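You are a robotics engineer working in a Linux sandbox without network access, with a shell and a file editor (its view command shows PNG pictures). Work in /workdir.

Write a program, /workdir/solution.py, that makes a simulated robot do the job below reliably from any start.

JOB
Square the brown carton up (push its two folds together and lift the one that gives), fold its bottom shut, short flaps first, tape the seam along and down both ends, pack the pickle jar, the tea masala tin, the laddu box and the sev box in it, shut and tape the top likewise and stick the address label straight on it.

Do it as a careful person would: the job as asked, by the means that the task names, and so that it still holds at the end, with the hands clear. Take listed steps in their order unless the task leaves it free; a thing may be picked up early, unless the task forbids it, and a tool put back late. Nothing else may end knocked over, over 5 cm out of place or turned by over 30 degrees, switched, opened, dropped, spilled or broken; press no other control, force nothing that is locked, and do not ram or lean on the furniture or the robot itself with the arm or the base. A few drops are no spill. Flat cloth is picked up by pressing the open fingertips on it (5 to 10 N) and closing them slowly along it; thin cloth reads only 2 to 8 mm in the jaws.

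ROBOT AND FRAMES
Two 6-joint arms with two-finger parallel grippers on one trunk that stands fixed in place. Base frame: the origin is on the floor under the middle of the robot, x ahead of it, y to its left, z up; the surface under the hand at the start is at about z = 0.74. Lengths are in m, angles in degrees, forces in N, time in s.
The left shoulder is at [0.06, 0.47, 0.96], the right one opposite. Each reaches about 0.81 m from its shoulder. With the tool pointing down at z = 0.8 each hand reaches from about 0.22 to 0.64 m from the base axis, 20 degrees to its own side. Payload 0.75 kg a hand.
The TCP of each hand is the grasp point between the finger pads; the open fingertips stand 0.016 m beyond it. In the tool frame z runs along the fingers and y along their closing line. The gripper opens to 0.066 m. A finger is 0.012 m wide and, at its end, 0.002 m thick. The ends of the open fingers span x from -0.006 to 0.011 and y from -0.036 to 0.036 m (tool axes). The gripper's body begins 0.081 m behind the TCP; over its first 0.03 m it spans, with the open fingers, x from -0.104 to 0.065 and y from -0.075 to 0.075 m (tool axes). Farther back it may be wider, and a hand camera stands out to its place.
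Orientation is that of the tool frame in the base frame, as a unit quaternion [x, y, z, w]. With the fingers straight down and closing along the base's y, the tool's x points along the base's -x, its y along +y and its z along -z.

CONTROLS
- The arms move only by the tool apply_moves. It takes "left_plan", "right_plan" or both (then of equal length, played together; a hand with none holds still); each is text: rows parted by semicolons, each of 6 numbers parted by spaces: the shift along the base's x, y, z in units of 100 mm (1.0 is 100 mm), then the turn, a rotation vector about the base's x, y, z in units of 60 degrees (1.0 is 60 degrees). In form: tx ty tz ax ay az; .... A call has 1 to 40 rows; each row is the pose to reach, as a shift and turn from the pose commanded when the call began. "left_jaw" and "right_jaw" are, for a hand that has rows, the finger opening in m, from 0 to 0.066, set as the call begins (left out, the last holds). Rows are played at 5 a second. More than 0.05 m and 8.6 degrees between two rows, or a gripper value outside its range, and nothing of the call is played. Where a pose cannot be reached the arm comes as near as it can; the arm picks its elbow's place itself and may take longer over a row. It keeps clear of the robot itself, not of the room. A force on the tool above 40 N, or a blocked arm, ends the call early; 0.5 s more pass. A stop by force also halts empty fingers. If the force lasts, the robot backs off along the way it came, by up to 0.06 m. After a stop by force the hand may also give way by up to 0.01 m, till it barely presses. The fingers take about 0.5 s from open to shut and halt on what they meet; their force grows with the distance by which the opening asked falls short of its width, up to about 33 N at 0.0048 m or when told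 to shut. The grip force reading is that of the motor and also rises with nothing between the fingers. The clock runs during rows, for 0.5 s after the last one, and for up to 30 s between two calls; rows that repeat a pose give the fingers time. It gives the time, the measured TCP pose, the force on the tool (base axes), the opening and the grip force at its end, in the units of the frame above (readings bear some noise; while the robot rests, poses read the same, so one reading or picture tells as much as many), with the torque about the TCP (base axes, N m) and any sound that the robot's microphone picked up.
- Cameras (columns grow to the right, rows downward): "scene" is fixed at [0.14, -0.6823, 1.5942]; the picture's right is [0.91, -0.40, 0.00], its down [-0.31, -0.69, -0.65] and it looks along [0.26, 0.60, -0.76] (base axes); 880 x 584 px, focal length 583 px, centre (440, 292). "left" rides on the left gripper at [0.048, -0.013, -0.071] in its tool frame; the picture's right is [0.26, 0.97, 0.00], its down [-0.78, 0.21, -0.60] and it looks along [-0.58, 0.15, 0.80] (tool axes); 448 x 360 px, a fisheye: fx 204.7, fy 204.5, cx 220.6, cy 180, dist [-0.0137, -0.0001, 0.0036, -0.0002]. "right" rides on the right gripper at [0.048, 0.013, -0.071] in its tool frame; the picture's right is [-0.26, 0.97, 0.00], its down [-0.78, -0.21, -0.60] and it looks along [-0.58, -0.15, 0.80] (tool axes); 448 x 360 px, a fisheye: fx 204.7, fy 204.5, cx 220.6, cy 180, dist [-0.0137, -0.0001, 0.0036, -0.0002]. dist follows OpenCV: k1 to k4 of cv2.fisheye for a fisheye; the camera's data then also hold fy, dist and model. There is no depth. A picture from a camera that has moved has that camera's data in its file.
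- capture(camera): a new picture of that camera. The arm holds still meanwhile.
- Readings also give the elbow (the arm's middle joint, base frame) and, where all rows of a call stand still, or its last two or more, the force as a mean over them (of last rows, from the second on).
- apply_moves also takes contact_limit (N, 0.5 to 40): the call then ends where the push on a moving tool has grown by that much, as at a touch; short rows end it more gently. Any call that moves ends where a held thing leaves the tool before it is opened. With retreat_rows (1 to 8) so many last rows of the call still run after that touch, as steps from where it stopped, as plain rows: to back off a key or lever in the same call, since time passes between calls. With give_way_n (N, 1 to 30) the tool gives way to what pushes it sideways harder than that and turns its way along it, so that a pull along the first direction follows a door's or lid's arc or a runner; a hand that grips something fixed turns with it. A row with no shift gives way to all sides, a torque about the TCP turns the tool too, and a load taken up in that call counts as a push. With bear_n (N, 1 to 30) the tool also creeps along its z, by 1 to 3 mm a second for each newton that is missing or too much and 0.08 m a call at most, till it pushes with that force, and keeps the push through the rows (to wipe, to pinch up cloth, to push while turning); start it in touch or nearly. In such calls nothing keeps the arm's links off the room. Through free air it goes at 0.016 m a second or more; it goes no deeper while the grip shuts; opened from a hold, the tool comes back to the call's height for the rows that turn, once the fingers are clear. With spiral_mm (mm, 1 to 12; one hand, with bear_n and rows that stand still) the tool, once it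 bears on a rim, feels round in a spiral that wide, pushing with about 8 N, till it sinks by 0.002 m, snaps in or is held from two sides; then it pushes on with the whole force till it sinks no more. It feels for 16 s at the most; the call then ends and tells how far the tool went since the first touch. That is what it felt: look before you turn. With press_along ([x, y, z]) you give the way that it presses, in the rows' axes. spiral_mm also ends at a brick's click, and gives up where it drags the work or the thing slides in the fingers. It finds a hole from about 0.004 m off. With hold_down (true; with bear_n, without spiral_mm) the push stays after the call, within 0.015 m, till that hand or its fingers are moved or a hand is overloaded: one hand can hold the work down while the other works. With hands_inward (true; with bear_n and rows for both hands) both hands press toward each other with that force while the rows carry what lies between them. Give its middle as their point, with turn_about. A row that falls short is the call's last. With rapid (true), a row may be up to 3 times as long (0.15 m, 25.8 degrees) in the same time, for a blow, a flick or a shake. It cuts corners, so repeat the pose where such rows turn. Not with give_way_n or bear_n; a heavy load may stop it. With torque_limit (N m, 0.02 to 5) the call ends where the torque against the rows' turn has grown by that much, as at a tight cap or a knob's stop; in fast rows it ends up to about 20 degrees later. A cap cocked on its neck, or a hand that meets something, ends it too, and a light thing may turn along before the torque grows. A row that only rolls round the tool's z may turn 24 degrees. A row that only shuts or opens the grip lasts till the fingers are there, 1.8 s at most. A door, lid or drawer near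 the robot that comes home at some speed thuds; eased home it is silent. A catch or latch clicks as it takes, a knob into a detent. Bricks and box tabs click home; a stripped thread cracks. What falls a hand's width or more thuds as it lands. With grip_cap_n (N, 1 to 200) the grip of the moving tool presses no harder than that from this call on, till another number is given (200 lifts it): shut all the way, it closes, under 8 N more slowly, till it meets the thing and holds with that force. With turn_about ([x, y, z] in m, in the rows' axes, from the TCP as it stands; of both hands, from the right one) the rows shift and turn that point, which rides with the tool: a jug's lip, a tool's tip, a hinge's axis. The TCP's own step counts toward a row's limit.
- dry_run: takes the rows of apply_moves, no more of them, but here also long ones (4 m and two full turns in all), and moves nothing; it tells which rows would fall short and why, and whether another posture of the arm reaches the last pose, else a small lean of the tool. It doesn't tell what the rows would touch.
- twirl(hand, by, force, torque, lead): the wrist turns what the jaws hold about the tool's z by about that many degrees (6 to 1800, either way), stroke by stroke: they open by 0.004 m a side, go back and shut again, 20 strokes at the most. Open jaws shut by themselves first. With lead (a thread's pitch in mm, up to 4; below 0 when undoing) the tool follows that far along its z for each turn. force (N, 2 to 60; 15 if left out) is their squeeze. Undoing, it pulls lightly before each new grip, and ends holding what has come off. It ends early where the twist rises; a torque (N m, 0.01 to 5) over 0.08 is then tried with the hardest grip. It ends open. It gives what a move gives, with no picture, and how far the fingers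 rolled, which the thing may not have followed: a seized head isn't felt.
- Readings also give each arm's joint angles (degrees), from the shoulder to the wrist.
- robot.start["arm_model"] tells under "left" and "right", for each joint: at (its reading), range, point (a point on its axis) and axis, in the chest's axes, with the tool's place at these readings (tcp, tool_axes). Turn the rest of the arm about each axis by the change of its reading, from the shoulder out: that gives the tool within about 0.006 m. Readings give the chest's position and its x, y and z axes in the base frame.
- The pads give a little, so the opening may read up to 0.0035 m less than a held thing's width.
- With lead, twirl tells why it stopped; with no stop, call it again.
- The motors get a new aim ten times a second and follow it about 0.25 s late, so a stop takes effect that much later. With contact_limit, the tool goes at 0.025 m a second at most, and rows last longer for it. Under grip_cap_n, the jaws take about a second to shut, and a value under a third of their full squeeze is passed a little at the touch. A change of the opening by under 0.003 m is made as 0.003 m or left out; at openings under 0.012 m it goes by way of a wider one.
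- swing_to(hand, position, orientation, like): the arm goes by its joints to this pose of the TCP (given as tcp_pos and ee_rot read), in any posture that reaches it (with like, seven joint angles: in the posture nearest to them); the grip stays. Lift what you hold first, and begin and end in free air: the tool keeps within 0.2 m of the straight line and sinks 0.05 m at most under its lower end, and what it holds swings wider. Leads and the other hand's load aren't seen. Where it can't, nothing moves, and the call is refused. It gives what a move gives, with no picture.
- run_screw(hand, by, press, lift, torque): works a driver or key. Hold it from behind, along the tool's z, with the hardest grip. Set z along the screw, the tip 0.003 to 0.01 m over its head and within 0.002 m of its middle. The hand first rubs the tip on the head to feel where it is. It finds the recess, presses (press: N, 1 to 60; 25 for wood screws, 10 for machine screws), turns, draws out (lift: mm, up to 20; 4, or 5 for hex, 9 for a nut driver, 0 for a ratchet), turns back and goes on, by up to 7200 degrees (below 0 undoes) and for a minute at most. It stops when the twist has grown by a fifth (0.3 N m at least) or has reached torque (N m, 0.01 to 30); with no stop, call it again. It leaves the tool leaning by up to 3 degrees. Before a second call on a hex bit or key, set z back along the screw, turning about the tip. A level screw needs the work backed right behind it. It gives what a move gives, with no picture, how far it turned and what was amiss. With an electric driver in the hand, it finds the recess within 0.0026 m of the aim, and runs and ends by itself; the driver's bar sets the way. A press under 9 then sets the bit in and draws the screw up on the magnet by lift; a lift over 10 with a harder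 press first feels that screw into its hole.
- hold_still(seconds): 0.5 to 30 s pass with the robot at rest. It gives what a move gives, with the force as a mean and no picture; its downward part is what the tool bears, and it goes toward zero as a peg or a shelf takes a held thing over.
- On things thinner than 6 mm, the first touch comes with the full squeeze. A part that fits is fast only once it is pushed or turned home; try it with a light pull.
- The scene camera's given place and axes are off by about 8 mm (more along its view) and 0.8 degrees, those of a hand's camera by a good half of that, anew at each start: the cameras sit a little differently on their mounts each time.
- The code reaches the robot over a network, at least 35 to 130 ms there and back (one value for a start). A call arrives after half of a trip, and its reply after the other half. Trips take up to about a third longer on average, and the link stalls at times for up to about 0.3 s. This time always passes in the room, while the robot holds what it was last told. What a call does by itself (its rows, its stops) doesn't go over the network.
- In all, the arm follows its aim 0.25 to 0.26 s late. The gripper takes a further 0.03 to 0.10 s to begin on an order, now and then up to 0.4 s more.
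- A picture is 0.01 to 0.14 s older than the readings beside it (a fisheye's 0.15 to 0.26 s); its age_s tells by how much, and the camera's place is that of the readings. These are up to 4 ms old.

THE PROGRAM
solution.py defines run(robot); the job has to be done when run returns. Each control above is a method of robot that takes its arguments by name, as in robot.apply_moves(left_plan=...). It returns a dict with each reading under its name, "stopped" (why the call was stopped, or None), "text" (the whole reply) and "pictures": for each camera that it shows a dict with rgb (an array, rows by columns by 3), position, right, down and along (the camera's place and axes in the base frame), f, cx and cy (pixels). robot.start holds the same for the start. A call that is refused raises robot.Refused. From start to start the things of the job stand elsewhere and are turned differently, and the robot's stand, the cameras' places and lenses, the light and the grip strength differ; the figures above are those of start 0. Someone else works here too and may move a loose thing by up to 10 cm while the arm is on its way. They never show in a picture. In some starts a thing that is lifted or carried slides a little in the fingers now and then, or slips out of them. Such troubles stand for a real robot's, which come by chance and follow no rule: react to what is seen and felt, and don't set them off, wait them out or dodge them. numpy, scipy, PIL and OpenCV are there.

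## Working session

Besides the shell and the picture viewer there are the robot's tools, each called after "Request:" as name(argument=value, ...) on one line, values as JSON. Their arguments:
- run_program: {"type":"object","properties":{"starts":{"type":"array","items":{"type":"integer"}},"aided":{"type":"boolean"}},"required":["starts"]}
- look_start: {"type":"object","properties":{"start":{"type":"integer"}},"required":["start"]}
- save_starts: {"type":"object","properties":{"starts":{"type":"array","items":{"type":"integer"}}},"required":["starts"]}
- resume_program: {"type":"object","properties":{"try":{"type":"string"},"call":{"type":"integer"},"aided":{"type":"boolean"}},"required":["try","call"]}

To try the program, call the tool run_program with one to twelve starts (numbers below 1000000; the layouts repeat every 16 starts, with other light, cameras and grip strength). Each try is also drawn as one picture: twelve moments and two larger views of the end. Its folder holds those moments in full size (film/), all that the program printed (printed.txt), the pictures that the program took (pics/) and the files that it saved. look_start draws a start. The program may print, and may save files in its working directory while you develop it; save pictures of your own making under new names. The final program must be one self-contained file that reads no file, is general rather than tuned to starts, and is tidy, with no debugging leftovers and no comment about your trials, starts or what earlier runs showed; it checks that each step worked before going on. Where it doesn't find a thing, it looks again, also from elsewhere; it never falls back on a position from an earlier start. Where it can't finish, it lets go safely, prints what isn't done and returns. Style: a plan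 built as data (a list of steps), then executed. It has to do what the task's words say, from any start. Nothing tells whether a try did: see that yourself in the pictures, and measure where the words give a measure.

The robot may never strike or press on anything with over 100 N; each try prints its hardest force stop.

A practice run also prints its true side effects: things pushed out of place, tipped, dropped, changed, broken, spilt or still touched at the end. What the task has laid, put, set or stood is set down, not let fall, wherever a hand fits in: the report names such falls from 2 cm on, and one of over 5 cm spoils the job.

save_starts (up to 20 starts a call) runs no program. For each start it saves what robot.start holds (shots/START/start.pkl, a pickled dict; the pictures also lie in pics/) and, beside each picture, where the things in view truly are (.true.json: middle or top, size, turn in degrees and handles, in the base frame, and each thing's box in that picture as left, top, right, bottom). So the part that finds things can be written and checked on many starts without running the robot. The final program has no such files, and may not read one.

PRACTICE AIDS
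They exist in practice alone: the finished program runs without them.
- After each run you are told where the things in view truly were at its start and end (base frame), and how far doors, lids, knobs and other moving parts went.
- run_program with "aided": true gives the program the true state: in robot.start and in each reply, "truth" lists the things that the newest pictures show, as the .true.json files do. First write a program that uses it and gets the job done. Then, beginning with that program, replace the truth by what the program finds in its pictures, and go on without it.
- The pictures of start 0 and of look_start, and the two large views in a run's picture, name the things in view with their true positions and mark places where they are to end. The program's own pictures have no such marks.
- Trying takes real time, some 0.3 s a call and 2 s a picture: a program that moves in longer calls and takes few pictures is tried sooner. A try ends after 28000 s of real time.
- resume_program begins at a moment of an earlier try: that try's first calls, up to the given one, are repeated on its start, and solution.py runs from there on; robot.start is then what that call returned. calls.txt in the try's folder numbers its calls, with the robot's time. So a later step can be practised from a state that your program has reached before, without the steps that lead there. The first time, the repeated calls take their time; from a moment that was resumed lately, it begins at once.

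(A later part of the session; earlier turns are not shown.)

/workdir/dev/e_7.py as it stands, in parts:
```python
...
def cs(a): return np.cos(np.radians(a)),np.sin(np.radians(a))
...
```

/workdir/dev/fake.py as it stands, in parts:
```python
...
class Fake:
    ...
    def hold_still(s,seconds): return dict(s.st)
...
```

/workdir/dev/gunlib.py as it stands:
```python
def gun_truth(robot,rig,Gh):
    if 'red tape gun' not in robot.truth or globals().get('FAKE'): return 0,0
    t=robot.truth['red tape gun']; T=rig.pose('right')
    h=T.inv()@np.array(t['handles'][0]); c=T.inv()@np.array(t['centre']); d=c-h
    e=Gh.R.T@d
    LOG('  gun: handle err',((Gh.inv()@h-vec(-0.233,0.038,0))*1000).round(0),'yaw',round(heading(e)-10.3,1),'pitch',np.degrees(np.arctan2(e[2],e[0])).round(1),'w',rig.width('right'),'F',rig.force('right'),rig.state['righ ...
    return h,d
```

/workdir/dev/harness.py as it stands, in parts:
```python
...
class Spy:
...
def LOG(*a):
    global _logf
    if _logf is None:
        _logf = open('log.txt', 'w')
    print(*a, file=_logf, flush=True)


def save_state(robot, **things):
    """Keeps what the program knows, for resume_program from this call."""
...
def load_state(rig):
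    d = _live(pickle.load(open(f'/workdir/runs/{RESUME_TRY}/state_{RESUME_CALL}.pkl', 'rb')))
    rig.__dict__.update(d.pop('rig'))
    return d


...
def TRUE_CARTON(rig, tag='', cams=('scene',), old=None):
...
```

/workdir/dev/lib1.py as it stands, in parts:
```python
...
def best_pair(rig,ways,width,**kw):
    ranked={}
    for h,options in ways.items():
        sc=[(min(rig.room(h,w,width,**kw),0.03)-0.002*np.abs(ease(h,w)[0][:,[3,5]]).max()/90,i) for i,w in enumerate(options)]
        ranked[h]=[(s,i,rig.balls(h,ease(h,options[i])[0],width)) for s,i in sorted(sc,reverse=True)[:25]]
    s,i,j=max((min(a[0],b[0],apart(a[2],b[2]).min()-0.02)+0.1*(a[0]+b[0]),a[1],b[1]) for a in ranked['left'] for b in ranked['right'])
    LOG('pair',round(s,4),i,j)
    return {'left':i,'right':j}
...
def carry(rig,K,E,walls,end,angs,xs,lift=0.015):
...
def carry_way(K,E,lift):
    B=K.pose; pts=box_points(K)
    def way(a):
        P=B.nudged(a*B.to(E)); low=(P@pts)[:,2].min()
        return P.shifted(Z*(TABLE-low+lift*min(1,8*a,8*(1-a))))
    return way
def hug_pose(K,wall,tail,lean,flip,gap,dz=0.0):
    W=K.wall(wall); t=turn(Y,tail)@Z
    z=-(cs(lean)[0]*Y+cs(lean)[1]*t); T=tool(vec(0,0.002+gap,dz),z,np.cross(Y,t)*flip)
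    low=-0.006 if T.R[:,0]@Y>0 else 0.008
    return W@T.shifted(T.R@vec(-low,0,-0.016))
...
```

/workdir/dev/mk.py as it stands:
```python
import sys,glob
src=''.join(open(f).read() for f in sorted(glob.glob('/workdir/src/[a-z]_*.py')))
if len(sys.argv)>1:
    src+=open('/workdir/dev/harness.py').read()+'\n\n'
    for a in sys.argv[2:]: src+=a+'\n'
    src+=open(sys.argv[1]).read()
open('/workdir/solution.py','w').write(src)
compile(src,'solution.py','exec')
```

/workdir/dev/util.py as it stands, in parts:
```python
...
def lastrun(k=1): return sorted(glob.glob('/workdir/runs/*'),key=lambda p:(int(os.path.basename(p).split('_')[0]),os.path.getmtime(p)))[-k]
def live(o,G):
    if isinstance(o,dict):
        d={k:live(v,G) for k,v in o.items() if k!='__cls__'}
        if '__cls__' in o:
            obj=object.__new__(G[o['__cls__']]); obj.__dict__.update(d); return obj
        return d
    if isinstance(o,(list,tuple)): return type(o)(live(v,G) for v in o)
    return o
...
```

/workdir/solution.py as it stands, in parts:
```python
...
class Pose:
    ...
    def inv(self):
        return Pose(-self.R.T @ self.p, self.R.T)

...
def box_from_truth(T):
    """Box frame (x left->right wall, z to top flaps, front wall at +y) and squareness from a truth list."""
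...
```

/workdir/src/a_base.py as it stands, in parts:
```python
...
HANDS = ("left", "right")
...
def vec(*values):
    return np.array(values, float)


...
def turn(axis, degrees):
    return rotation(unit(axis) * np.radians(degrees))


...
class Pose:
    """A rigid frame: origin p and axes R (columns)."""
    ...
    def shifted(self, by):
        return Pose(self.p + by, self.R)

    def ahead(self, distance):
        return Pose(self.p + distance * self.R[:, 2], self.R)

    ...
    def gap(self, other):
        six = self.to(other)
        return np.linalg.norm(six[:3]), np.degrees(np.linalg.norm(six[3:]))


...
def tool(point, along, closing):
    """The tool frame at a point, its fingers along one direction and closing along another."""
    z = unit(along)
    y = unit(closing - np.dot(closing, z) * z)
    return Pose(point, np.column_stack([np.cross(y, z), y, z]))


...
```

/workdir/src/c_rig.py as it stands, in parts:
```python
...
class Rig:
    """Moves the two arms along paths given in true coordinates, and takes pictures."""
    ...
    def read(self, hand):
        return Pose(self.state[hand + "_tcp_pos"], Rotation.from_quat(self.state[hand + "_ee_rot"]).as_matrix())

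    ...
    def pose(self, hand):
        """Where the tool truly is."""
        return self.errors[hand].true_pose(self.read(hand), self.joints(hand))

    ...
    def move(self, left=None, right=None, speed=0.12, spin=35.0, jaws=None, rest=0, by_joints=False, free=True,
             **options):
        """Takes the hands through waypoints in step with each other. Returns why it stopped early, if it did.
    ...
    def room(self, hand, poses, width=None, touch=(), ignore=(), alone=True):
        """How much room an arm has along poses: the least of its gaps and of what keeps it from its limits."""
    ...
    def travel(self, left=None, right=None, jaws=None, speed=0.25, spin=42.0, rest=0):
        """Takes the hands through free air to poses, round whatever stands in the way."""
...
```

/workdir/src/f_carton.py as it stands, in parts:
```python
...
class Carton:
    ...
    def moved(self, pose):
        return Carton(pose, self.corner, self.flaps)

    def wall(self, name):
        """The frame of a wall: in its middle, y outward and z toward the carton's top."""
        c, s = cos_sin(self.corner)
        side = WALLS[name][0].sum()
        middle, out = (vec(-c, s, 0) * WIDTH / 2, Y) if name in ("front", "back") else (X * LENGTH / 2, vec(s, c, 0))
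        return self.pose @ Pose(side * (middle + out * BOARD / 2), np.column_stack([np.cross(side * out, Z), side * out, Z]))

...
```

View /workdir/tmp/a.png

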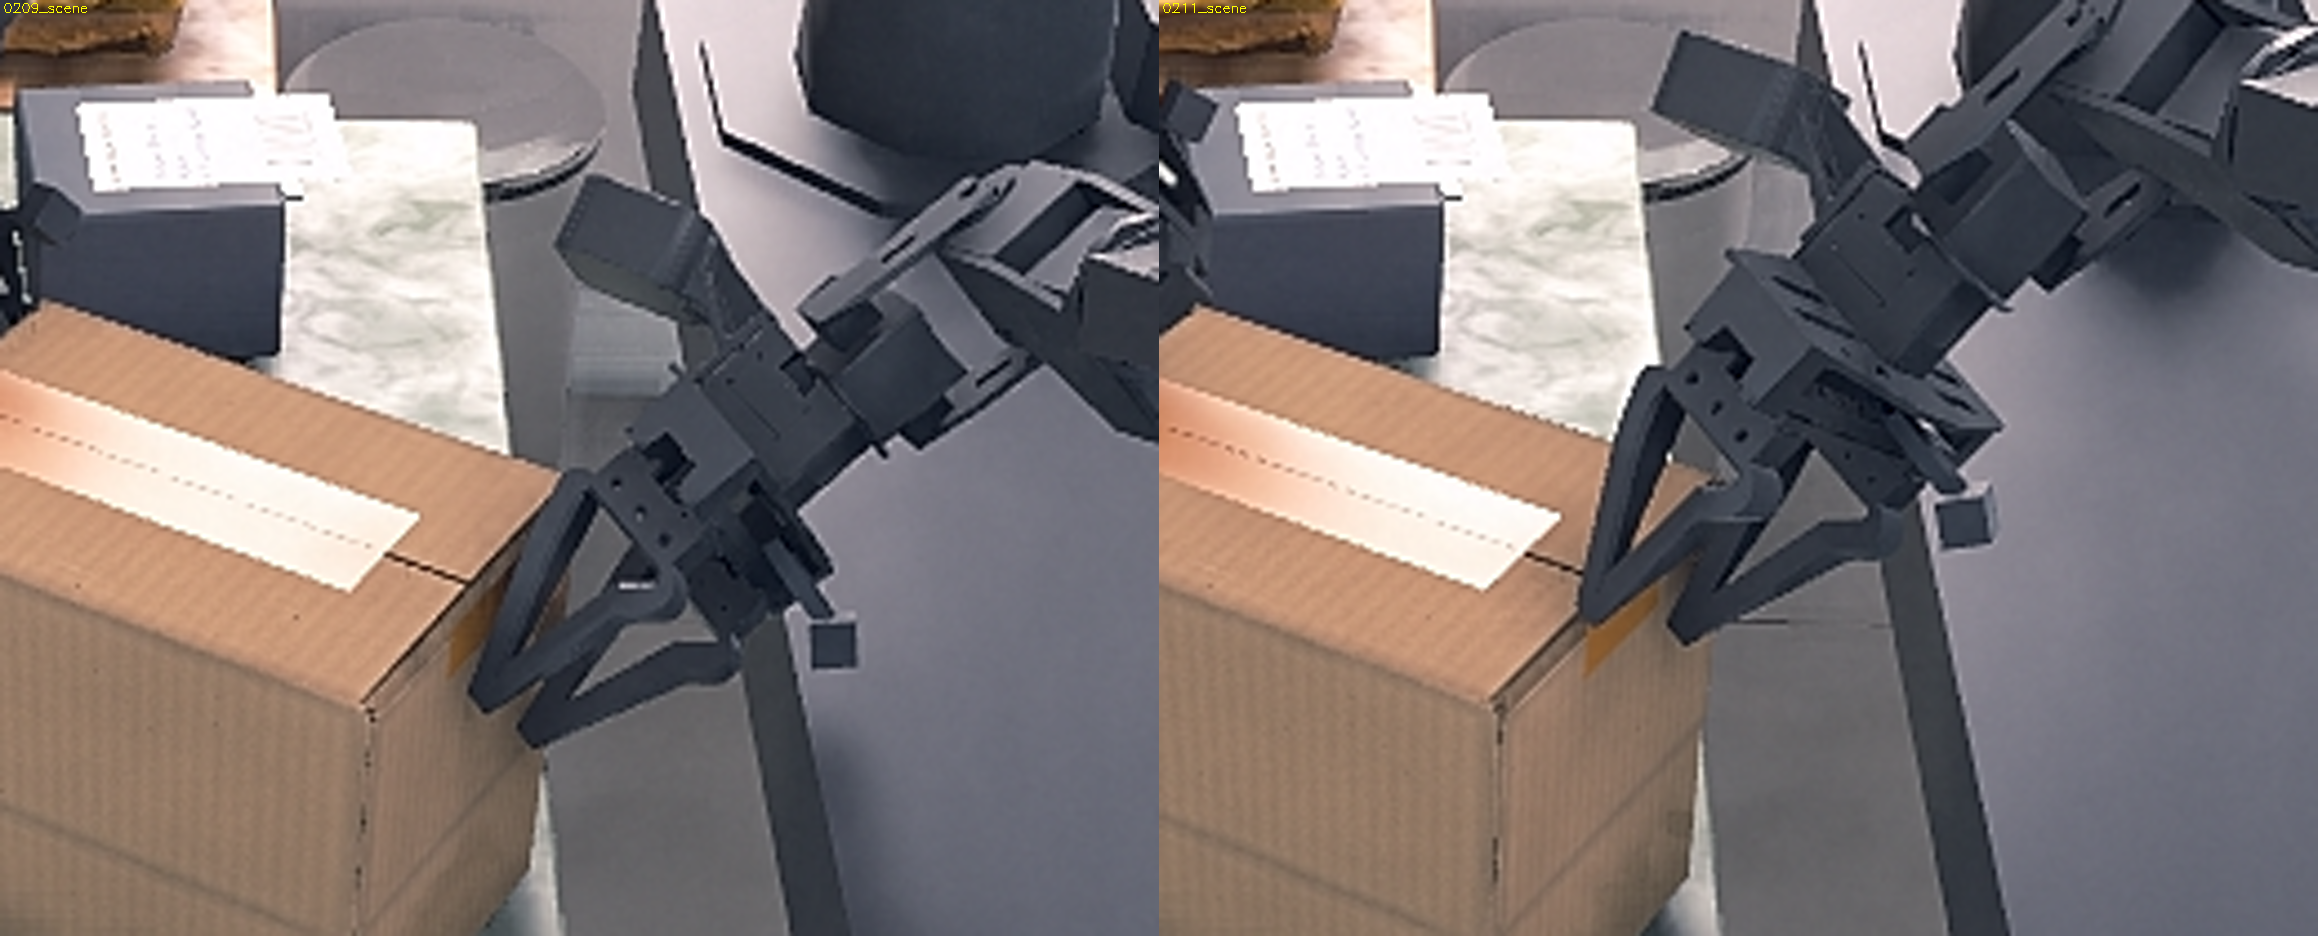

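```bash
cd /workdir; cat dev/e_13.py | cut -c1-220; cat > dev/e_24.py <<'E'
exec(open('/workdir/dev/lib1.py').read())
def run(robot):
    robot=Spy(robot); rig=Rig(robot); S=load_state(rig); K=S['K']
    walls={'left':'left','right':'right'}
    K=TRUE_CARTON(rig,'start',old=K)
    for lean,pen,w in ((50,0.018,0.04),(50,0.035,0.04),(40,0.025,0.04),(40,0.025,0.0),(30,0.025,0.04)):
        opts=list(itertools.product(range(0,360,15),(lean,),(1,-1)))
        o={}
        for h in HANDS:
            sc=[rig.room(h,[hug_pose(K,walls[h],*p,g).shifted(Z*z) for g,z in ((0.03,0),(0,0),(0,0.02))],w,touch=['carton']) for p in opts]
            o[h]=opts[int(np.argmax(sc))]; LOG(h,o[h],round(max(sc),3))
            if max(sc)<0.002: o=None; break
        if o is None: continue
        def hands(gap,z=0): return {h:hug_pose(K,walls[h],*o[h],gap).shifted(Z*z) for h in HANDS}
        rig.travel(**hands(0.025),jaws={'left':w,'right':w},rest=1)
        rig.move(**hands(0.008),speed=0.05,rest=1)
        rig.move(**hands(-pen),speed=0.03,rest=2,free=False)
        rig.move(**hands(-pen,0.02),speed=0.05,rest=1,free=False); TRUE_CARTON(rig,f'lift {lean} {pen} {w}',old=K)
        rig.state=robot.hold_still(seconds=2); TRUE_CARTON(rig,'later',old=K)
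        rig.move(**hands(-pen),speed=0.05,free=False)
        rig.move(**hands(0.025),speed=0.05); K=TRUE_CARTON(rig,'free',old=K)
E
python3 dev/mk.py dev/e_24.py 'RESUME_CALL=205' "RESUME_TRY='047_start1'" && python3 dev/fake.py; cat tmp/fake/log.txt | cut -c1-170 | grep -v " mv" | grep -v " K "
```

```text
exec(open('/workdir/dev/lib1.py').read())
def run(robot):
    robot=Spy(robot); rig=Rig(robot); S=load_state(rig); B=S['B']
    def hands(B,gap,lean,t,flip): return {h:clamp(B,h,t,lean,gap,flip=flip,at=(-0.02,0)) for h in HANDS}
    rig.move(**{h:p.shifted(Z*0.05) for h,p in hands(B,0.03,45,unit(vec(0,-1,-1)),-1).items() if 0} or {h:rig.goal(h).ahead(-0.04) for h in HANDS})
    for lean,jaw,gap in ((18,0.066,-0.004),(30,0.066,-0.004),(45,0.066,-0.004),(60,0.066,-0.004),(18,0.0,-0.004),(45,0.0,-0.004)):
        k=(lean,-Y,-1)
        rig.move(**hands(B,0.025,*k),speed=0.08,jaws={'left':jaw,'right':jaw},by_joints=True)
        rig.move(**hands(B,0.006,*k),speed=0.04)
        rig.move(**hands(B,gap,*k),speed=0.04,rest=1,free=False); BOX(rig,f'squeezed lean {lean} {jaw}')
        rig.move(**hands(B.shifted(Z*0.025),gap,*k),speed=0.06,free=False); BOX(rig,'lift')
        rig.state=robot.hold_still(seconds=1); BOX(rig,'held')
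        rig.move(**hands(B,0.025,*k),speed=0.06); B,_,_=BOX(rig,'open')
fake ok, sim s 42
left (180, 50, 1) 0.039
right (225, 50, -1) 0.028
left (180, 50, 1) 0.039
right (225, 50, -1) 0.028
left (180, 40, 1) 0.028
right (240, 40, -1) 0.01
left (180, 40, 1) 0.028
right (240, 40, -1) 0.01
left (225, 30, 1) 0.012
right (255, 30, 1) -0.117
```

Request:
resume_program(try="047_start1", call=205, aided=true)

```text
start 1: the program ran to its end; ended at 420 s after 41 calls; force stops 0; side effects: none; picture: runs/048_start1/film.png
truly, at the start (base frame, m): brown carton middle [0.427, 0.05, 0.742], turned -91.0 degrees; pickle jar middle [0.53, 0.464, 0.78], turned -54.0 degrees; brown carton inside top [0.384, 0.051, 0.813], turned -91.0 degrees; tea masala tin middle [0.576, 0.379, 0.779], turned -68.0 degrees; laddu box middle [0.44, 0.415, 0.764], turned -59.0 degrees; sev box middle [0.486, 0.33, 0.766], turned -59.0 degrees; address label middle [0.382, -0.46, 0.815], turned -82.0 degrees; brown carton back bottom flap middle [0.34, -0.088, 0.751], turned to 0.0 degrees (shut 90.0, open 0.0); brown carton front bottom flap middle [0.343, 0.052, 0.742], turned to 0.0 degrees (shut 90.0, open 0.0); brown carton back wall middle [0.424, -0.09, 0.751], turned to 178.0 degrees (shut 90.0, open 0.0); brown carton left bottom flap middle [0.347, 0.087, 0.748], turned to 0.0 degrees (shut 90.0, open 0.0); brown carton left wall middle [0.427, 0.085, 0.748], turned to 2.0 degrees (shut 90.0, open 0.0); brown carton back top flap middle [0.508, -0.091, 0.751], turned to 0.0 degrees (shut 90.0, open 0.0); brown carton front top flap middle [0.51, 0.049, 0.742], turned to 0.0 degrees (shut 90.0, open 0.0); brown carton left top flap middle [0.507, 0.084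, 0.748], turned to 0.0 degrees (shut 90.0, open 0.0); yellow tray middle [0.505, 0.395, 0.746], turned -62.0 degrees
truly, at the end (base frame, m): brown carton middle [0.357, -0.117, 0.859], turned -33.0 degrees; pickle jar middle [0.53, 0.464, 0.78], turned -54.0 degrees; brown carton inside top [0.397, -0.057, 0.901], turned -33.0 degrees; tea masala tin middle [0.576, 0.379, 0.779], turned -68.0 degrees; laddu box middle [0.44, 0.415, 0.764], turned -59.0 degrees; sev box middle [0.486, 0.33, 0.766], turned -59.0 degrees; address label middle [0.382, -0.46, 0.815], turned -82.0 degrees; brown carton right wall middle [0.486, -0.116, 0.859], turned to 89.8 degrees (shut 90.0, open 0.0); brown carton left wall middle [0.308, 0.002, 0.859], turned to 89.8 degrees (shut 90.0, open 0.0); brown carton left bottom flap middle [0.338, -0.018, 0.903], turned to 89.7 degrees (shut 90.0, open 0.0); brown carton right bottom flap middle [0.457, -0.096, 0.903], turned to 89.7 degrees (shut 90.0, open 0.0); brown carton right top flap middle [0.486, -0.116, 0.779], turned to 0.0 degrees (shut 90.0, open 0.0); brown carton left top flap middle [0.308, 0.002, 0.779], turned to -0.0 degrees (shut 90.0, open 0.0); brown carton front bottom flap middle [0.377, -0.087, 0.908], turned to 89.2 degrees (shut 90.0, open 0.0); brown carton back bottom flap middle [0.417, -0.027, 0.907], turned to 89.7 degrees (shut 90.0, open 0.0); brown carton back wall middle [0.437, 0.003, 0.859], turned to 90.2 degrees (shut 90.0, open 0.0)
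truly, parts that move: brown carton back bottom flap turns from 90 (shut) to 0 (open) degrees: 0 at the start, 0 to 90 on the way, 89.7 at the end; brown carton front bottom flap turns from 90 (shut) to 0 (open) degrees: 0 at the start, 0 to 89.5 on the way, 89.2 at the end; brown carton back wall turns from 90 (shut) to 0 (open) degrees: 178 at the start, 90.2 to 178 on the way, 90.2 at the end; brown carton left bottom flap turns from 90 (shut) to 0 (open) degrees: 0 at the start, 0 to 89.7 on the way, 89.7 at the end; brown carton left wall turns from 90 (shut) to 0 (open) degrees: 2 at the start, 2 to 89.9 on the way, 89.8 at the end; brown carton back top flap turns from 90 (shut) to 0 (open) degrees: 0 at the start, 0 to 1 on the way, 1 at the end; brown carton front top flap turns from 90 (shut) to 0 (open) degrees: 0 at the start, 0 to 1.2 on the way, 1.2 at the end; brown carton left top flap turns from 90 (shut) to 0 (open) degrees: 0 at the start, 0 to 0 on the way, -0 at the end
```

```bash
cd /workdir; cat $(ls -d runs/*|tail -1)/log.txt | cut -c1-130 | sed 's/bottom:.*//'
```

```text
  K start [206] [ 0.384 -0.05   0.859] x -28.7 0.0 zup 180.0 th 89.8 
left (180, 50, 1) 0.039
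right (225, 50, -1) 0.028
   mv 207 ('l', [-3, 0, -7, 2, 1, 0], [1, -1, 2]) ('r', [-1, 1, -8, -1, 2, 0], [0, 1, 1])
   mv 208 ('l', [1, -1, 0, 0, 0, 0], [-2, 4, 2]) ('r', [0, 1, 2, 0, 0, 0], [6, 2, -1])
   mv 209 ('l', [-16, -1, -7, 1, 1, -1], [-13, 10, 1]) ('r', [16, -14, 3, 0, -2, -2], [16, -5, -1])
   mv 210 ('l', [-14, -1, -9, 1, 1, -1], [-11, 6, -2]) ('r', [18, -15, 3, 0, -1, -2], [12, -6, -3])
  K lift 50 0.018 0.04 [211] [ 0.389 -0.053  0.859] x -30.1 0.0 zup 180.0 th 89.8 
  K later [213] [ 0.39  -0.053  0.859] x -29.9 0.0 zup 180.0 th 89.8 
   mv 214 ('l', [-14, 0, -7, 0, 1, -1], [-12, 6, 2]) ('r', [16, -16, 0, 0, -2, -2], [13, -6, 1])
   mv 215 ('l', [0, 1, -1, 0, 0, 0], [2, -4, -1]) ('r', [1, -2, -2, 0, 0, 0], [-6, -2, 1])
  K free [216] [ 0.386 -0.052  0.859] x -30.1 0.0 zup 180.0 th 89.8 
left (165, 50, 1) 0.039
right (225, 50, -1) 0.03
   mv 217 ('l', [-1, 0, 0, 0, 0, 0], [0, 5, 0]) ('r', [1, 1, 2, 0, 0, 0], [7, 3, -1])
   mv 218 ('l', [1, 0, 0, 0, 0, 0], [0, 5, 1]) ('r', [-1, 1, 0, 0, 0, 0], [5, 2, -2])
   mv 219 ('l', [-28, -2, -15, 1, 2, -1], [-23, 18, 0]) ('r', [34, -30, 6, 0, -3, -4], [25, -12, -1])
   mv 220 ('l', [-25, -1, -17, 1, 2, -1], [-20, 13, -2]) ('r', [35, -30, 7, 0, -3, -4], [19, -13, -1])
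  K lift 50 0.035 0.04 [221] [ 0.398 -0.058  0.862] x -32.6 1.5 zup 178.5 th 89.8 
  K later [223] [ 0.398 -0.058  0.862] x -32.3 1.3 zup 178.7 th 89.8 
   mv 224 ('l', [-25, 0, -15, 1, 2, -1], [-21, 12, 0]) ('r', [34, -33, 4, 0, -3, -4], [22, -14, 2])
   mv 225 ('l', [-2, -1, 1, 0, -1, 0], [1, -5, -2]) ('r', [1, -1, 0, 0, 0, 0], [-5, 0, 2])
  K free [226] [ 0.391 -0.052  0.859] x -31.3 -0.0 zup 180.0 th 89.8 
left (180, 40, 1) 0.028
right (240, 40, -1) 0.012
   mv 227 ('l', [2, 1, -1, 0, 0, 0], [1, -4, -2]) ('r', [0, 0, -1, 0, 0, 0], [-6, -2, 1])
   mv 228 ('l', [-1, -1, -1, 0, 0, 0], [-1, 3, 1]) ('r', [0, 2, 0, 0, 0, 0], [7, 3, -3])
   mv 229 ('l', [-21, -4, -10, 1, 2, -1], [-20, 16, 0]) ('r', [25, -22, 8, 0, -2, -4], [23, -8, -1])
   mv 230 ('l', [-19, -3, -13, 2, 2, -1], [-18, 13, -3]) ('r', [24, -24, 6, 0, -2, -4], [21, -11, -2])
  K lift 40 0.025 0.04 [231] [ 0.399 -0.057  0.86 ] x -32.8 0.6 zup 179.4 th 89.8 
  K later [233] [ 0.4   -0.057  0.86 ] x -32.8 0.3 zup 179.7 th 89.8 
   mv 234 ('l', [-17, -2, -8, 0, 1, -1], [-15, 8, 1]) ('r', [26, -25, 5, 0, -2, -4], [11, -12, 2])
   mv 235 ('l', [1, 0, 0, 0, 0, 0], [1, -4, -2]) ('r', [0, -3, -1, 0, 0, 0], [-6, -2, 2])
  K free [236] [ 0.396 -0.053  0.859] x -32.3 0.0 zup 179.9 th 89.8 
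left (180, 40, 1) 0.028
right (225, 40, -1) 0.013
   mv 237 ('l', [-1, 1, 0, 1, 0, 0], [0, -3, -2]) ('r', [0, 0, 0, 0, 0, 0], [-6, -3, 1])
   mv 238 ('l', [1, -2, 2, 0, 0, 0], [-1, 4, 2]) ('r', [1, 1, 1, 0, 0, 0], [7, 2, -3])
   mv 239 ('l', [-22, -2, -12, 1, 2, -2], [-19, 15, 0]) ('r', [23, -19, 8, 0, -2, -4], [22, -8, 0])
   mv 240 ('l', [-20, -1, -18, 1, 2, -1], [-17, 11, -4]) ('r', [22, -20, 8, 0, -1, -4], [19, -8, -1])
  K lift 40 0.025 0.0 [241] [ 0.403 -0.055  0.869] x -31.0 5.9 zup 174.1 th 89.8 
  K later [243] [ 0.404 -0.056  0.868] x -31.1 5.5 zup 174.5 th 89.8 
   mv 244 ('l', [-20, -2, -12, 0, 2, -1], [-15, 8, 0]) ('r', [23, -23, 3, 0, -1, -4], [14, -10, 2])
   mv 245 ('l', [-1, 0, 0, 0, 0, 0], [1, -4, -2]) ('r', [-1, -1, -1, 0, 0, 0], [-7, -2, 1])
  K free [246] [ 0.397 -0.057  0.859] x -33.5 0.0 zup 180.0 th 89.8 
left (225, 30, 1) 0.014
right (240, 30, -1) -0.105
```

```bash
cd /workdir
python3 - <<'E'
s=open('/workdir/dev/lib1.py').read()
a=s.index('def hug_pose')
s=s[:a]+'''def hug_pose(K,wall,near,beta,tau,flip,gap,e=0.03,dz=0.02):
    W=K.wall(wall); m=X*np.sign(W.R[:,0]@K.wall(near).R[:,1]); c,s=cs(beta)
    y=-Y*c+m*s; z=-(Y*s+m*c)*cs(tau)[0]+Z*cs(tau)[1]
    T=tool(m*(0.074-e)+Y*(0.002+gap)+Z*dz,z,y*flip)
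    low=-0.006 if T.R[:,0]@Y>0 else 0.006
    return W@T.shifted(T.R@vec(-low,0.033*flip,-0.016))
def hug(rig,K,E,walls,near,pen=0.016):
    way=carry_way(K,E,0.015)
    opts=list(itertools.product((35,45,55),(15,25,35,45,55),(1,-1)))
    ways={h:[[hug_pose(K.moved(way(a)),walls[h],near,*o,0) for a in np.linspace(0,1,5)] for o in opts] for h in HANDS}
    ok={h:[i for i,w in enumerate(ways[h]) if rig.room(h,[hug_pose(K,walls[h],near,*opts[i],0.01).ahead(-0.04),w[0]],0.066,touch=['carton'])>0.002] for h in HANDS}
    LOG({h:[(opts[i],round(rig.room(h,ways[h][i],0.066,ignore=['carton']),3)) for i in ok[h]] for h in HANDS})
    pick=best_pair(rig,{h:[ways[h][i] for i in ok[h]] for h in HANDS},0.066,ignore=['carton']); o={h:opts[ok[h][pick[h]]] for h in HANDS}; LOG(o)
    def hands(P,gap,back=0): return {h:hug_pose(K.moved(P),walls[h],near,*o[h],gap).ahead(-back) for h in HANDS}
    rig.travel(**hands(K.pose,0.008,0.04),jaws={'left':0.066,'right':0.066},rest=1)
    rig.move(**hands(K.pose,0.008),speed=0.05,rest=1)
    rig.move(**hands(K.pose,-pen),speed=0.03,rest=2,free=False); TRUE_CARTON(rig,'hugged',old=K)
    W=[hands(way(a),-pen) for a in np.linspace(0,1,17)[1:]]
    rig.move(**{h:[w[h] for w in W[:2]] for h in HANDS},speed=0.05,spin=25,free=False,rest=1); k=TRUE_CARTON(rig,'lifted',old=K.moved(way(1/8)))
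    if k.pose.gap(way(1/8))[0]>0.025: LOG('FAIL',way(1/8).p); return None
    rig.move(**{h:[w[h] for w in W[2:8]] for h in HANDS},speed=0.08,spin=25,free=False); k=TRUE_CARTON(rig,'half',old=K.moved(way(0.5)))
    if k.pose.gap(way(0.5))[0]>0.04: LOG('FAIL',way(0.5).p); return None
    rig.move(**{h:[w[h] for w in W[8:]] for h in HANDS},speed=0.08,spin=25,free=False,rest=1); TRUE_CARTON(rig,'down',old=K)
    rig.move(**hands(way(1),0.008),speed=0.05); rig.move(**hands(way(1),0.008,0.05)); return TRUE_CARTON(rig,'free',old=K.moved(way(1)))
'''
open('/workdir/dev/lib1.py','w').write(s)
E
cat > dev/e_23.py <<'E'
exec(open('/workdir/dev/lib1.py').read())
def run(robot):
    robot=Spy(robot); rig=Rig(robot); S=load_state(rig); K=S['K']
    walls={'left':'left','right':'right'}
    E=Pose((0.43,0.0,0.8),np.column_stack([-Y,Z,-X]))
    K=hug(rig,K,E,walls,'front')
    if K is None: return
    save_state(robot,rig=rig,K=K)
    E=Pose((0.375,0.02,0.8),turn(Z,-90))
    K=carry(rig,K,E,walls,'top',range(-60,61,10),(-0.03,-0.015,0,0.015,0.03)); save_state(robot,rig=rig,K=K)
E
python3 dev/mk.py dev/e_23.py 'RESUME_CALL=205' "RESUME_TRY='047_start1'" && python3 dev/fake.py; cat tmp/fake/log.txt | sed 's/np.float64//g' | cut -c1-1500 | grep -v " mv" | grep -v " K "
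```

```text
fake ok, sim s 37
{'left': [((45, 45, 1), (-0.102)), ((45, 45, -1), (0.011)), ((45, 55, 1), (-0.105)), ((45, 55, -1), (-0.105)), ((55, 45, 1), (-0.676)), ((55, 45, -1), (0.016)), ((55, 55, 1), (-0.107)), ((55, 55, -1), (0.002))], 'right': [((35, 25, 1), (0.015)), ((35, 35, 1), (0.026)), ((35, 35, -1), (-0.647)), ((35, 45, 1), (0.017)), ((35, 45, -1), (-0.645)), ((35, 55, 1), (-0.119)), ((35, 55, -1), (-0.627)), ((45, 25, 1), (0.014)), ((45, 35, 1), (0.034)), ((45, 35, -1), (-0.647)), ((45, 45, 1), (0.022)), ((45, 45, -1), (-0.647)), ((45, 55, 1), (-0.106)), ((45, 55, -1), (-0.638)), ((55, 25, 1), (0.014)), ((55, 35, 1), (0.034)), ((55, 35, -1), (0.001)), ((55, 45, 1), (0.025)), ((55, 45, -1), (-0.109)), ((55, 55, 1), (0.001)), ((55, 55, -1), (-0.644))]}
pair 0.0182 5 15
{'left': (55, 45, -1), 'right': (55, 35, 1)}
== state saved at call 218  t 381.1000000000001
pair 0.0227 1 18
{'left': (30, 1, 0.03), 'right': (-40, -1, 0.015)}
0.0 0.0
== state saved at call 226  t 399.4000000000001
```

Request:
resume_program(try="047_start1", call=205, aided=true)

```text
start 1: the program ran to its end; ended at 377 s after 8 calls; force stops 0; side effects: parcel right is still touched; parcel left is still touched; parcel front top is still touched; picture: runs/049_start1/film.png
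truly, at the start (base frame, m): brown carton middle [0.427, 0.05, 0.742], turned -91.0 degrees; pickle jar middle [0.53, 0.464, 0.78], turned -54.0 degrees; brown carton inside top [0.384, 0.051, 0.813], turned -91.0 degrees; tea masala tin middle [0.576, 0.379, 0.779], turned -68.0 degrees; laddu box middle [0.44, 0.415, 0.764], turned -59.0 degrees; sev box middle [0.486, 0.33, 0.766], turned -59.0 degrees; address label middle [0.382, -0.46, 0.815], turned -82.0 degrees; brown carton back bottom flap middle [0.34, -0.088, 0.751], turned to 0.0 degrees (shut 90.0, open 0.0); brown carton front bottom flap middle [0.343, 0.052, 0.742], turned to 0.0 degrees (shut 90.0, open 0.0); brown carton back wall middle [0.424, -0.09, 0.751], turned to 178.0 degrees (shut 90.0, open 0.0); brown carton left bottom flap middle [0.347, 0.087, 0.748], turned to 0.0 degrees (shut 90.0, open 0.0); brown carton left wall middle [0.427, 0.085, 0.748], turned to 2.0 degrees (shut 90.0, open 0.0); brown carton back top flap middle [0.508, -0.091, 0.751], turned to 0.0 degrees (shut 90.0, open 0.0); brown carton front top flap middle [0.51, 0.049, 0.742], turned to 0.0 degrees (shut 90.0, open 0.0); brown carton left top flap middle [0.507, 0.084, 0.748], turned to 0.0 degrees (shut 90.0, open 0.0); yellow tray middle [0.505, 0.395, 0.746], turned -62.0 degrees
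truly, at the end (base frame, m): brown carton middle [0.399, -0.054, 0.941], turned -58.0 degrees; pickle jar middle [0.53, 0.464, 0.78], turned -54.0 degrees; brown carton inside top [0.411, -0.025, 0.864], turned -58.0 degrees; tea masala tin middle [0.576, 0.379, 0.779], turned -68.0 degrees; laddu box middle [0.44, 0.415, 0.764], turned -59.0 degrees; sev box middle [0.486, 0.33, 0.766], turned -59.0 degrees; address label middle [0.382, -0.46, 0.815], turned -82.0 degrees; brown carton right top flap middle [0.367, -0.181, 0.864], turned to 0.0 degrees (shut 90.0, open 0.0); brown carton left top flap middle [0.258, -0.004, 0.914], turned to -0.0 degrees (shut 90.0, open 0.0); brown carton right wall middle [0.432, -0.137, 0.848], turned to 89.8 degrees (shut 90.0, open 0.0); brown carton left wall middle [0.323, 0.04, 0.897], turned to 89.8 degrees (shut 90.0, open 0.0); brown carton front top flap middle [0.331, -0.101, 0.957], turned to 1.6 degrees (shut 90.0, open 0.0); brown carton right bottom flap middle [0.45, -0.083, 0.847], turned to 89.7 degrees (shut 90.0, open 0.0); brown carton left bottom flap middle [0.377, 0.035, 0.88], turned to 89.7 degrees (shut 90.0, open 0.0); brown carton front bottom flap middle [0.427, -0.025, 0.897], turned to 89.4 degrees (shut 90.0, open 0.0); brown carton back bottom flap middle [0.406, -0.019, 0.828], turned to 89.9 degrees (shut 90.0, open 0.0)
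truly, parts that move: brown carton back bottom flap turns from 90 (shut) to 0 (open) degrees: 0 at the start, 0 to 90 on the way, 89.9 at the end; brown carton front bottom flap turns from 90 (shut) to 0 (open) degrees: 0 at the start, 0 to 89.5 on the way, 89.4 at the end; brown carton back wall turns from 90 (shut) to 0 (open) degrees: 178 at the start, 90.2 to 178 on the way, 90.2 at the end; brown carton left bottom flap turns from 90 (shut) to 0 (open) degrees: 0 at the start, 0 to 89.7 on the way, 89.7 at the end; brown carton left wall turns from 90 (shut) to 0 (open) degrees: 2 at the start, 2 to 89.8 on the way, 89.8 at the end; brown carton back top flap turns from 90 (shut) to 0 (open) degrees: 0 at the start, 0 to 0 on the way, 0 at the end; brown carton front top flap turns from 90 (shut) to 0 (open) degrees: 0 at the start, 0 to 3 on the way, 1.6 at the end; brown carton left top flap turns from 90 (shut) to 0 (open) degrees: 0 at the start, 0 to 0 on the way, -0 at the end
```

```bash
cd /workdir; cat $(ls -d runs/*|tail -1)/log.txt | cut -c1-150 ; cd dev;  python3 show.py -k scene -crop 260,0,760,330 -c 3 -s 0.9
```

```text
{'left': [((45, 45, 1), np.float64(-0.102)), ((45, 45, -1), np.float64(0.011)), ((45, 55, 1), np.float64(-0.105)), ((45, 55, -1), np.float64(-0.105)),
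pair 0.0182 5 15
{'left': (55, 45, -1), 'right': (55, 35, 1)}
   mv 206 ('l', [-1, 1, -10, 2, 1, 0], [1, -8, -1]) ('r', [-1, -1, -5, -1, 1, 0], [0, 1, 1])
   mv 207 ('l', [0, 1, -2, 0, 0, 0], [0, -1, 2]) ('r', [0, 2, 1, 0, 0, 0], [1, 0, 2])
   mv 208 ('l', [-13, -1, -1, 0, 1, 0], [-11, 13, 4]) ('r', [12, -8, 3, 0, -1, -3], [15, -4, -2])
  K hugged [209] [ 0.383 -0.055  0.86 ] x -27.1 0.7 zup 179.3 th 89.8 bottom:90,90?,90,90 top:3,1?,0,0
   mv 210 ('l', [-14, -3, -4, 0, 1, 0], [-7, -3, 0]) ('r', [14, -9, 2, 0, -1, -2], [9, -5, -4])
  K lifted [211] [ 0.39  -0.048  0.883] x -32.4 -4.3 zup 159.6 th 89.8 bottom:89,90,90,90 top:1,1?,0,0
   mv 212 ('l', [-3, -1, 3, 1, 2, 2], [-4, 6, 2]) ('r', [16, -16, -1, -2, -1, -2], [2, -12, -4])
  K half [213] [ 0.378 -0.049  0.873] x -58.4 -13.3 zup 78.2 th 89.8 bottom:89,90,90,90 top:2,1?,0,0
FAIL [ 0.4072 -0.0251  0.9094]
/workdir/runs/049_start1 3
```

View /workdir/tmp/a.png

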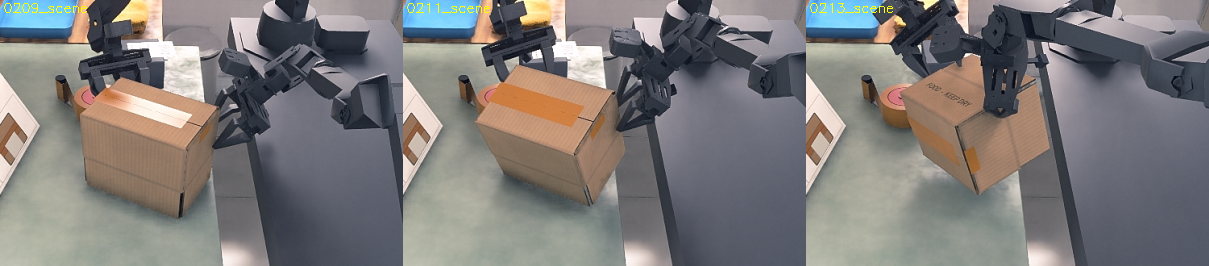

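```bash
cd /workdir; sed -i 's/e=0.03,dz=0.02/e=0.033,dz=-0.008/; s/way=carry_way(K,E,0.015)/way=carry_way(K,E,0.008)/' dev/lib1.py; python3 dev/mk.py dev/e_23.py 'RESUME_CALL=205' "RESUME_TRY='047_start1'" && python3 dev/fake.py; cat tmp/fake/log.txt | sed 's/np.float64//g' | cut -c1-150 | grep -v " mv" | grep -v " K "
```

```text
fake ok, sim s 36
{'left': [((45, 35, 1), (-0.106)), ((45, 35, -1), (0.009)), ((45, 45, 1), (0.005)), ((45, 45, -1), (0.005)), ((45, 55, 1), (-0.122)), ((45, 55, -1), (
pair 0.0275 8 21
{'left': (55, 35, -1), 'right': (55, 35, 1)}
== state saved at call 218  t 380.90000000000003
pair 0.0227 1 18
{'left': (30, 1, 0.03), 'right': (-40, -1, 0.015)}
0.0 0.0
== state saved at call 226  t 399.00000000000006
```

Request:
resume_program(try="047_start1", call=205, aided=true)

```text
start 1: the program ran to its end; ended at 403 s after 21 calls; force stops 0; side effects: none; picture: runs/050_start1/film.png
truly, at the start (base frame, m): brown carton middle [0.427, 0.05, 0.742], turned -91.0 degrees; pickle jar middle [0.53, 0.464, 0.78], turned -54.0 degrees; brown carton inside top [0.384, 0.051, 0.813], turned -91.0 degrees; tea masala tin middle [0.576, 0.379, 0.779], turned -68.0 degrees; laddu box middle [0.44, 0.415, 0.764], turned -59.0 degrees; sev box middle [0.486, 0.33, 0.766], turned -59.0 degrees; address label middle [0.382, -0.46, 0.815], turned -82.0 degrees; brown carton back bottom flap middle [0.34, -0.088, 0.751], turned to 0.0 degrees (shut 90.0, open 0.0); brown carton front bottom flap middle [0.343, 0.052, 0.742], turned to 0.0 degrees (shut 90.0, open 0.0); brown carton back wall middle [0.424, -0.09, 0.751], turned to 178.0 degrees (shut 90.0, open 0.0); brown carton left bottom flap middle [0.347, 0.087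, 0.748], turned to 0.0 degrees (shut 90.0, open 0.0); brown carton left wall middle [0.427, 0.085, 0.748], turned to 2.0 degrees (shut 90.0, open 0.0); brown carton back top flap middle [0.508, -0.091, 0.751], turned to 0.0 degrees (shut 90.0, open 0.0); brown carton front top flap middle [0.51, 0.049, 0.742], turned to 0.0 degrees (shut 90.0, open 0.0); brown carton left top flap middle [0.507, 0.084, 0.748], turned to 0.0 degrees (shut 90.0, open 0.0); yellow tray middle [0.505, 0.395, 0.746], turned -62.0 degrees
truly, at the end (base frame, m): brown carton middle [0.454, 0.016, 0.792], turned -91.0 degrees; pickle jar middle [0.53, 0.464, 0.78], turned -54.0 degrees; tea masala tin middle [0.576, 0.379, 0.779], turned -68.0 degrees; laddu box middle [0.44, 0.415, 0.764], turned -59.0 degrees; sev box middle [0.486, 0.33, 0.766], turned -59.0 degrees; address label middle [0.382, -0.46, 0.815], turned -82.0 degrees; brown carton left top flap middle [0.383, 0.123, 0.871], turned to 0.9 degrees (shut 90.0, open 0.0); brown carton right top flap middle [0.38, -0.09, 0.871], turned to 0.2 degrees (shut 90.0, open 0.0); brown carton back top flap middle [0.31, 0.017, 0.874], turned to 1.0 degrees (shut 90.0, open 0.0); brown carton front top flap middle [0.453, 0.016, 0.875], turned to 1.0 degrees (shut 90.0, open 0.0); brown carton left wall middle [0.384, 0.123, 0.791], turned to 89.8 degrees (shut 90.0, open 0.0); brown carton right wall middle [0.381, -0.09, 0.791], turned to 89.8 degrees (shut 90.0, open 0.0); brown carton back wall middle [0.311, 0.017, 0.79], turned to 90.2 degrees (shut 90.0, open 0.0); brown carton left bottom flap middle [0.384, 0.088, 0.746], turned to 89.7 degrees (shut 90.0, open 0.0); brown carton right bottom flap middle [0.382, -0.055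, 0.746], turned to 89.7 degrees (shut 90.0, open 0.0); brown carton back bottom flap middle [0.347, 0.017, 0.742], turned to 89.9 degrees (shut 90.0, open 0.0)
truly, parts that move: brown carton back bottom flap turns from 90 (shut) to 0 (open) degrees: 0 at the start, 0 to 90 on the way, 89.9 at the end; brown carton front bottom flap turns from 90 (shut) to 0 (open) degrees: 0 at the start, 0 to 89.5 on the way, 89.3 at the end; brown carton back wall turns from 90 (shut) to 0 (open) degrees: 178 at the start, 90.2 to 178 on the way, 90.2 at the end; brown carton left bottom flap turns from 90 (shut) to 0 (open) degrees: 0 at the start, 0 to 89.7 on the way, 89.7 at the end; brown carton left wall turns from 90 (shut) to 0 (open) degrees: 2 at the start, 2 to 89.8 on the way, 89.8 at the end; brown carton back top flap turns from 90 (shut) to 0 (open) degrees: 0 at the start, 0 to 1 on the way, 1 at the end; brown carton front top flap turns from 90 (shut) to 0 (open) degrees: 0 at the start, 0 to 1.6 on the way, 1 at the end; brown carton left top flap turns from 90 (shut) to 0 (open) degrees: 0 at the start, 0 to 0.9 on the way, 0.9 at the end
```

```bash
cd /workdir; cat $(ls -d runs/*|tail -1)/log.txt | cut -c1-150 ; cd dev;  python3 show.py -k scene -crop 260,0,760,330 -c 3 -s 0.9
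```

```text
{'left': [((45, 35, 1), np.float64(-0.106)), ((45, 35, -1), np.float64(0.009)), ((45, 45, 1), np.float64(0.005)), ((45, 45, -1), np.float64(0.005)), (
pair 0.0275 8 21
{'left': (55, 35, -1), 'right': (55, 35, 1)}
   mv 206 ('l', [0, -1, -11, 2, 1, 0], [1, -7, -1]) ('r', [0, -1, -6, -1, 2, 0], [0, 1, 1])
   mv 207 ('l', [-1, 1, 1, 0, 0, 0], [0, -7, 0]) ('r', [-1, 2, 1, 0, 0, 0], [1, 0, 2])
   mv 208 ('l', [-13, 0, -1, 0, 0, 0], [-11, 13, 3]) ('r', [12, -8, 3, 0, -1, -3], [15, -4, -2])
  K hugged [209] [ 0.385 -0.056  0.86 ] x -27.7 0.6 zup 179.4 th 89.8 bottom:90,90,90,90 top:2,1?,0,0
   mv 210 ('l', [-13, -1, -5, 0, 1, 0], [-7, -2, 0]) ('r', [14, -10, 1, -1, -1, -2], [8, -5, -4])
  K lifted [211] [ 0.391 -0.052  0.88 ] x -33.5 -3.6 zup 164.1 th 89.8 bottom:89,90,90,90 top:2,1?,0,0
   mv 212 ('l', [-3, 2, 0, 1, 1, 2], [-3, 5, 3]) ('r', [14, -15, -7, -2, 0, -2], [1, -11, -3])
  K half [213] [ 0.389 -0.047  0.885] x -58.5 -14.0 zup 97.8 th 89.8 bottom:89,90,90,90 top:2,1?,0,0
   mv 214 ('l', [4, 11, 2, 2, 3, 2], [-8, 16, 6]) ('r', [9, -14, -2, -2, 0, 0], [-8, -17, 6])
  K down [215] [ 0.437 -0.008  0.814] x -89.2 -0.0 zup 89.8 th 89.8 bottom:89,90,90?,90 top:2,1?,0,0
   mv 216 ('l', [-2, -1, 1, 1, 2, 1], [6, -2, -2]) ('r', [2, 1, -1, -1, 0, 1], [5, 2, -2])
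   mv 217 ('l', [1, 0, 0, 0, 0, 0], [-7, 3, -1]) ('r', [1, 0, 1, 0, 0, 0], [-3, -1, 0])
  K free [218] [ 0.436 -0.008  0.813] x -89.5 0.1 zup 90.1 th 89.8 bottom:89,90,90?,90 top:2,1?,0,0
== state saved at call 218  t 383.2
pair 0.0243 1 19
{'left': (30, 1, 0.03), 'right': (-40, -1, 0.03)}
   mv 219 ('l', [0, 1, 5, 2, 0, 0], [0, -1, 1]) ('r', [0, -2, 3, -1, 0, 1], [-1, -3, 2])
   mv 220 ('l', [1, 0, -1, 0, 0, 0], [-1, 2, 2]) ('r', [0, -1, 0, 0, 0, 0], [-1, -3, 2])
   mv 221 ('l', [-1, -1, -1, 0, 0, 0], [-2, 3, 2]) ('r', [-1, 0, 0, 0, 0, 0], [-1, -3, 2])
   mv 222 ('l', [1, 0, 0, 0, 0, 0], [-2, 3, 1]) ('r', [0, 0, 0, 0, 0, 0], [-2, -3, 2])
0.0026 0.0026
   mv 223 ('l', [2, 2, 0, 0, 0, 1], [-5, 5, 2]) ('r', [4, 2, 6, 0, -1, -1], [0, -4, 11])
   mv 224 ('l', [1, 1, -1, 0, 1, 1], [-3, 2, 0]) ('r', [2, 1, -4, -1, 0, -1], [-3, -3, 1])
   mv 225 ('l', [2, 1, -1, 1, 0, 1], [-1, 0, -2]) ('r', [3, 2, 0, -1, 0, -1], [-1, 1, -1])
  K carried [226] [0.383 0.017 0.791] x -90.6 -0.1 zup 0.7 th 89.8 bottom:89,90,90?,90 top:1,1,1,0
== state saved at call 226  t 402.9
/workdir/runs/050_start1 6
```

View /workdir/tmp/a.png

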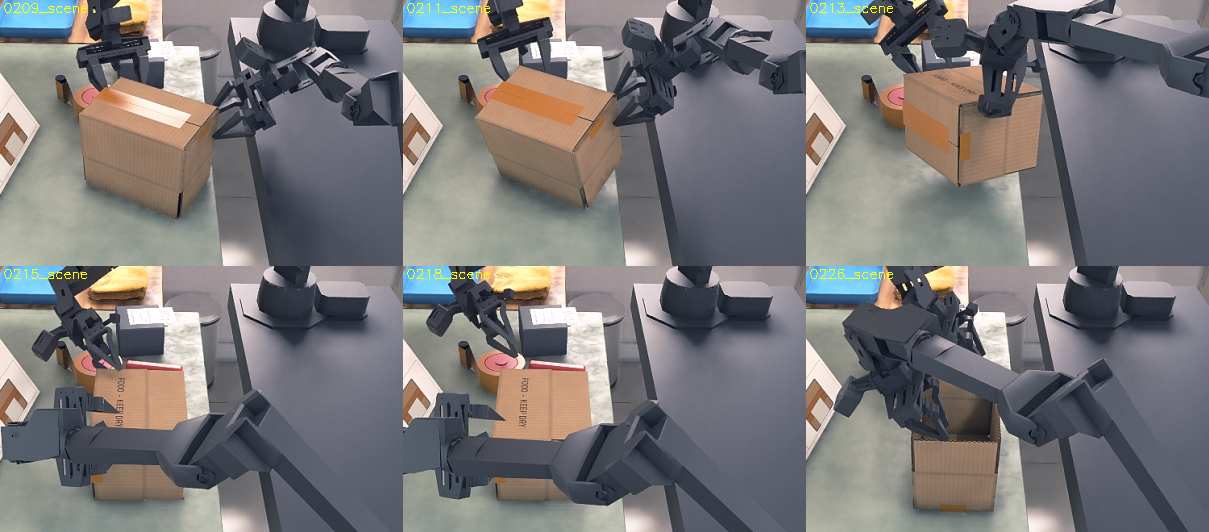

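```bash
cd /workdir
cat > dev/an_hug.py <<'E'
import sys; sys.path.insert(0,'/workdir/dev')
from util import *
G={'__name__':'x','FAKE':True}; os.chdir('/workdir/tmp'); exec(open('/workdir/solution.py').read(),G); globals().update({k:v for k,v in G.items() if not k.startswith('__')})
def readlog(run):
    out=[];f=open(run+'/log.pkl','rb')
    while True:
        try: out.append(pickle.load(f))
        except EOFError: return out
run=lastrun(); L=readlog(run)
S=live(pickle.load(open('/workdir/runs/047_start1/state_205.pkl','rb')),G); rig=object.__new__(Rig); rig.__dict__.update(S['rig'])
for r in L:
    if r['name']!='capture': continue
    B,th,_=box_from_truth(r['reply']['truth']); rig.state=r['state']
    for h in HANDS:
        T=B.inv()@rig.pose(h)
        print(r['n'],h,[((T@vec(x,y,0.016))*1000).round(0) for y in (-0.033,0.033) for x in (-0.006,0.006)],'x',T.R[:,0].round(2),'z',T.R[:,2].round(2))
E
python3 dev/an_hug.py | sed 's/array//g' | head -8
```

```text
209 left [([-72.,  96.,  -6.]), ([-78., 100.,   3.]), ([-108.,   41.,   -7.]), ([-114.,   45.,    3.])] x [-0.49  0.32  0.81] z [ 0.67 -0.45  0.59]
209 right [([106.,  40.,  -9.]), ([111.,  44.,   1.]), ([64., 91., -8.]), ([70., 96.,  1.])] x [0.45 0.36 0.82] z [-0.64 -0.52  0.57]
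211 left [([-72.,  96.,  -2.]), ([-78., 100.,   8.]), ([-109.,   42.,   -8.]), ([-115.,   45.,    2.])] x [-0.52  0.26  0.82] z [ 0.65 -0.5   0.57]
211 right [([105.,  41., -10.]), ([110.,  44.,   0.]), ([64., 92., -6.]), ([69., 95.,  4.])] x [0.43 0.28 0.86] z [-0.65 -0.56  0.51]
213 left [([-73.,  89.,  22.]), ([-78.,  87.,  33.]), ([-111.,   46.,   -9.]), ([-116.,   43.,    1.])] x [-0.46 -0.21  0.86] z [ 0.67 -0.72  0.18]
213 right [([102.,  48., -13.]), ([108.,  45.,  -2.]), ([61., 89., 18.]), ([66., 86., 29.])] x [ 0.45 -0.2   0.87] z [-0.63 -0.76  0.15]
215 left [([-74.,  97.,  -8.]), ([-79., 101.,   2.]), ([-113.,   44.,   -5.]), ([-119.,   48.,    5.])] x [-0.45  0.38  0.81] z [ 0.67 -0.46  0.58]
215 right [([100.,  39.,  -9.]), ([105.,  43.,   1.]), ([ 60.,  91., -10.]), ([65., 96.,  0.])] x [0.44 0.35 0.83] z [-0.66 -0.5   0.56]
```

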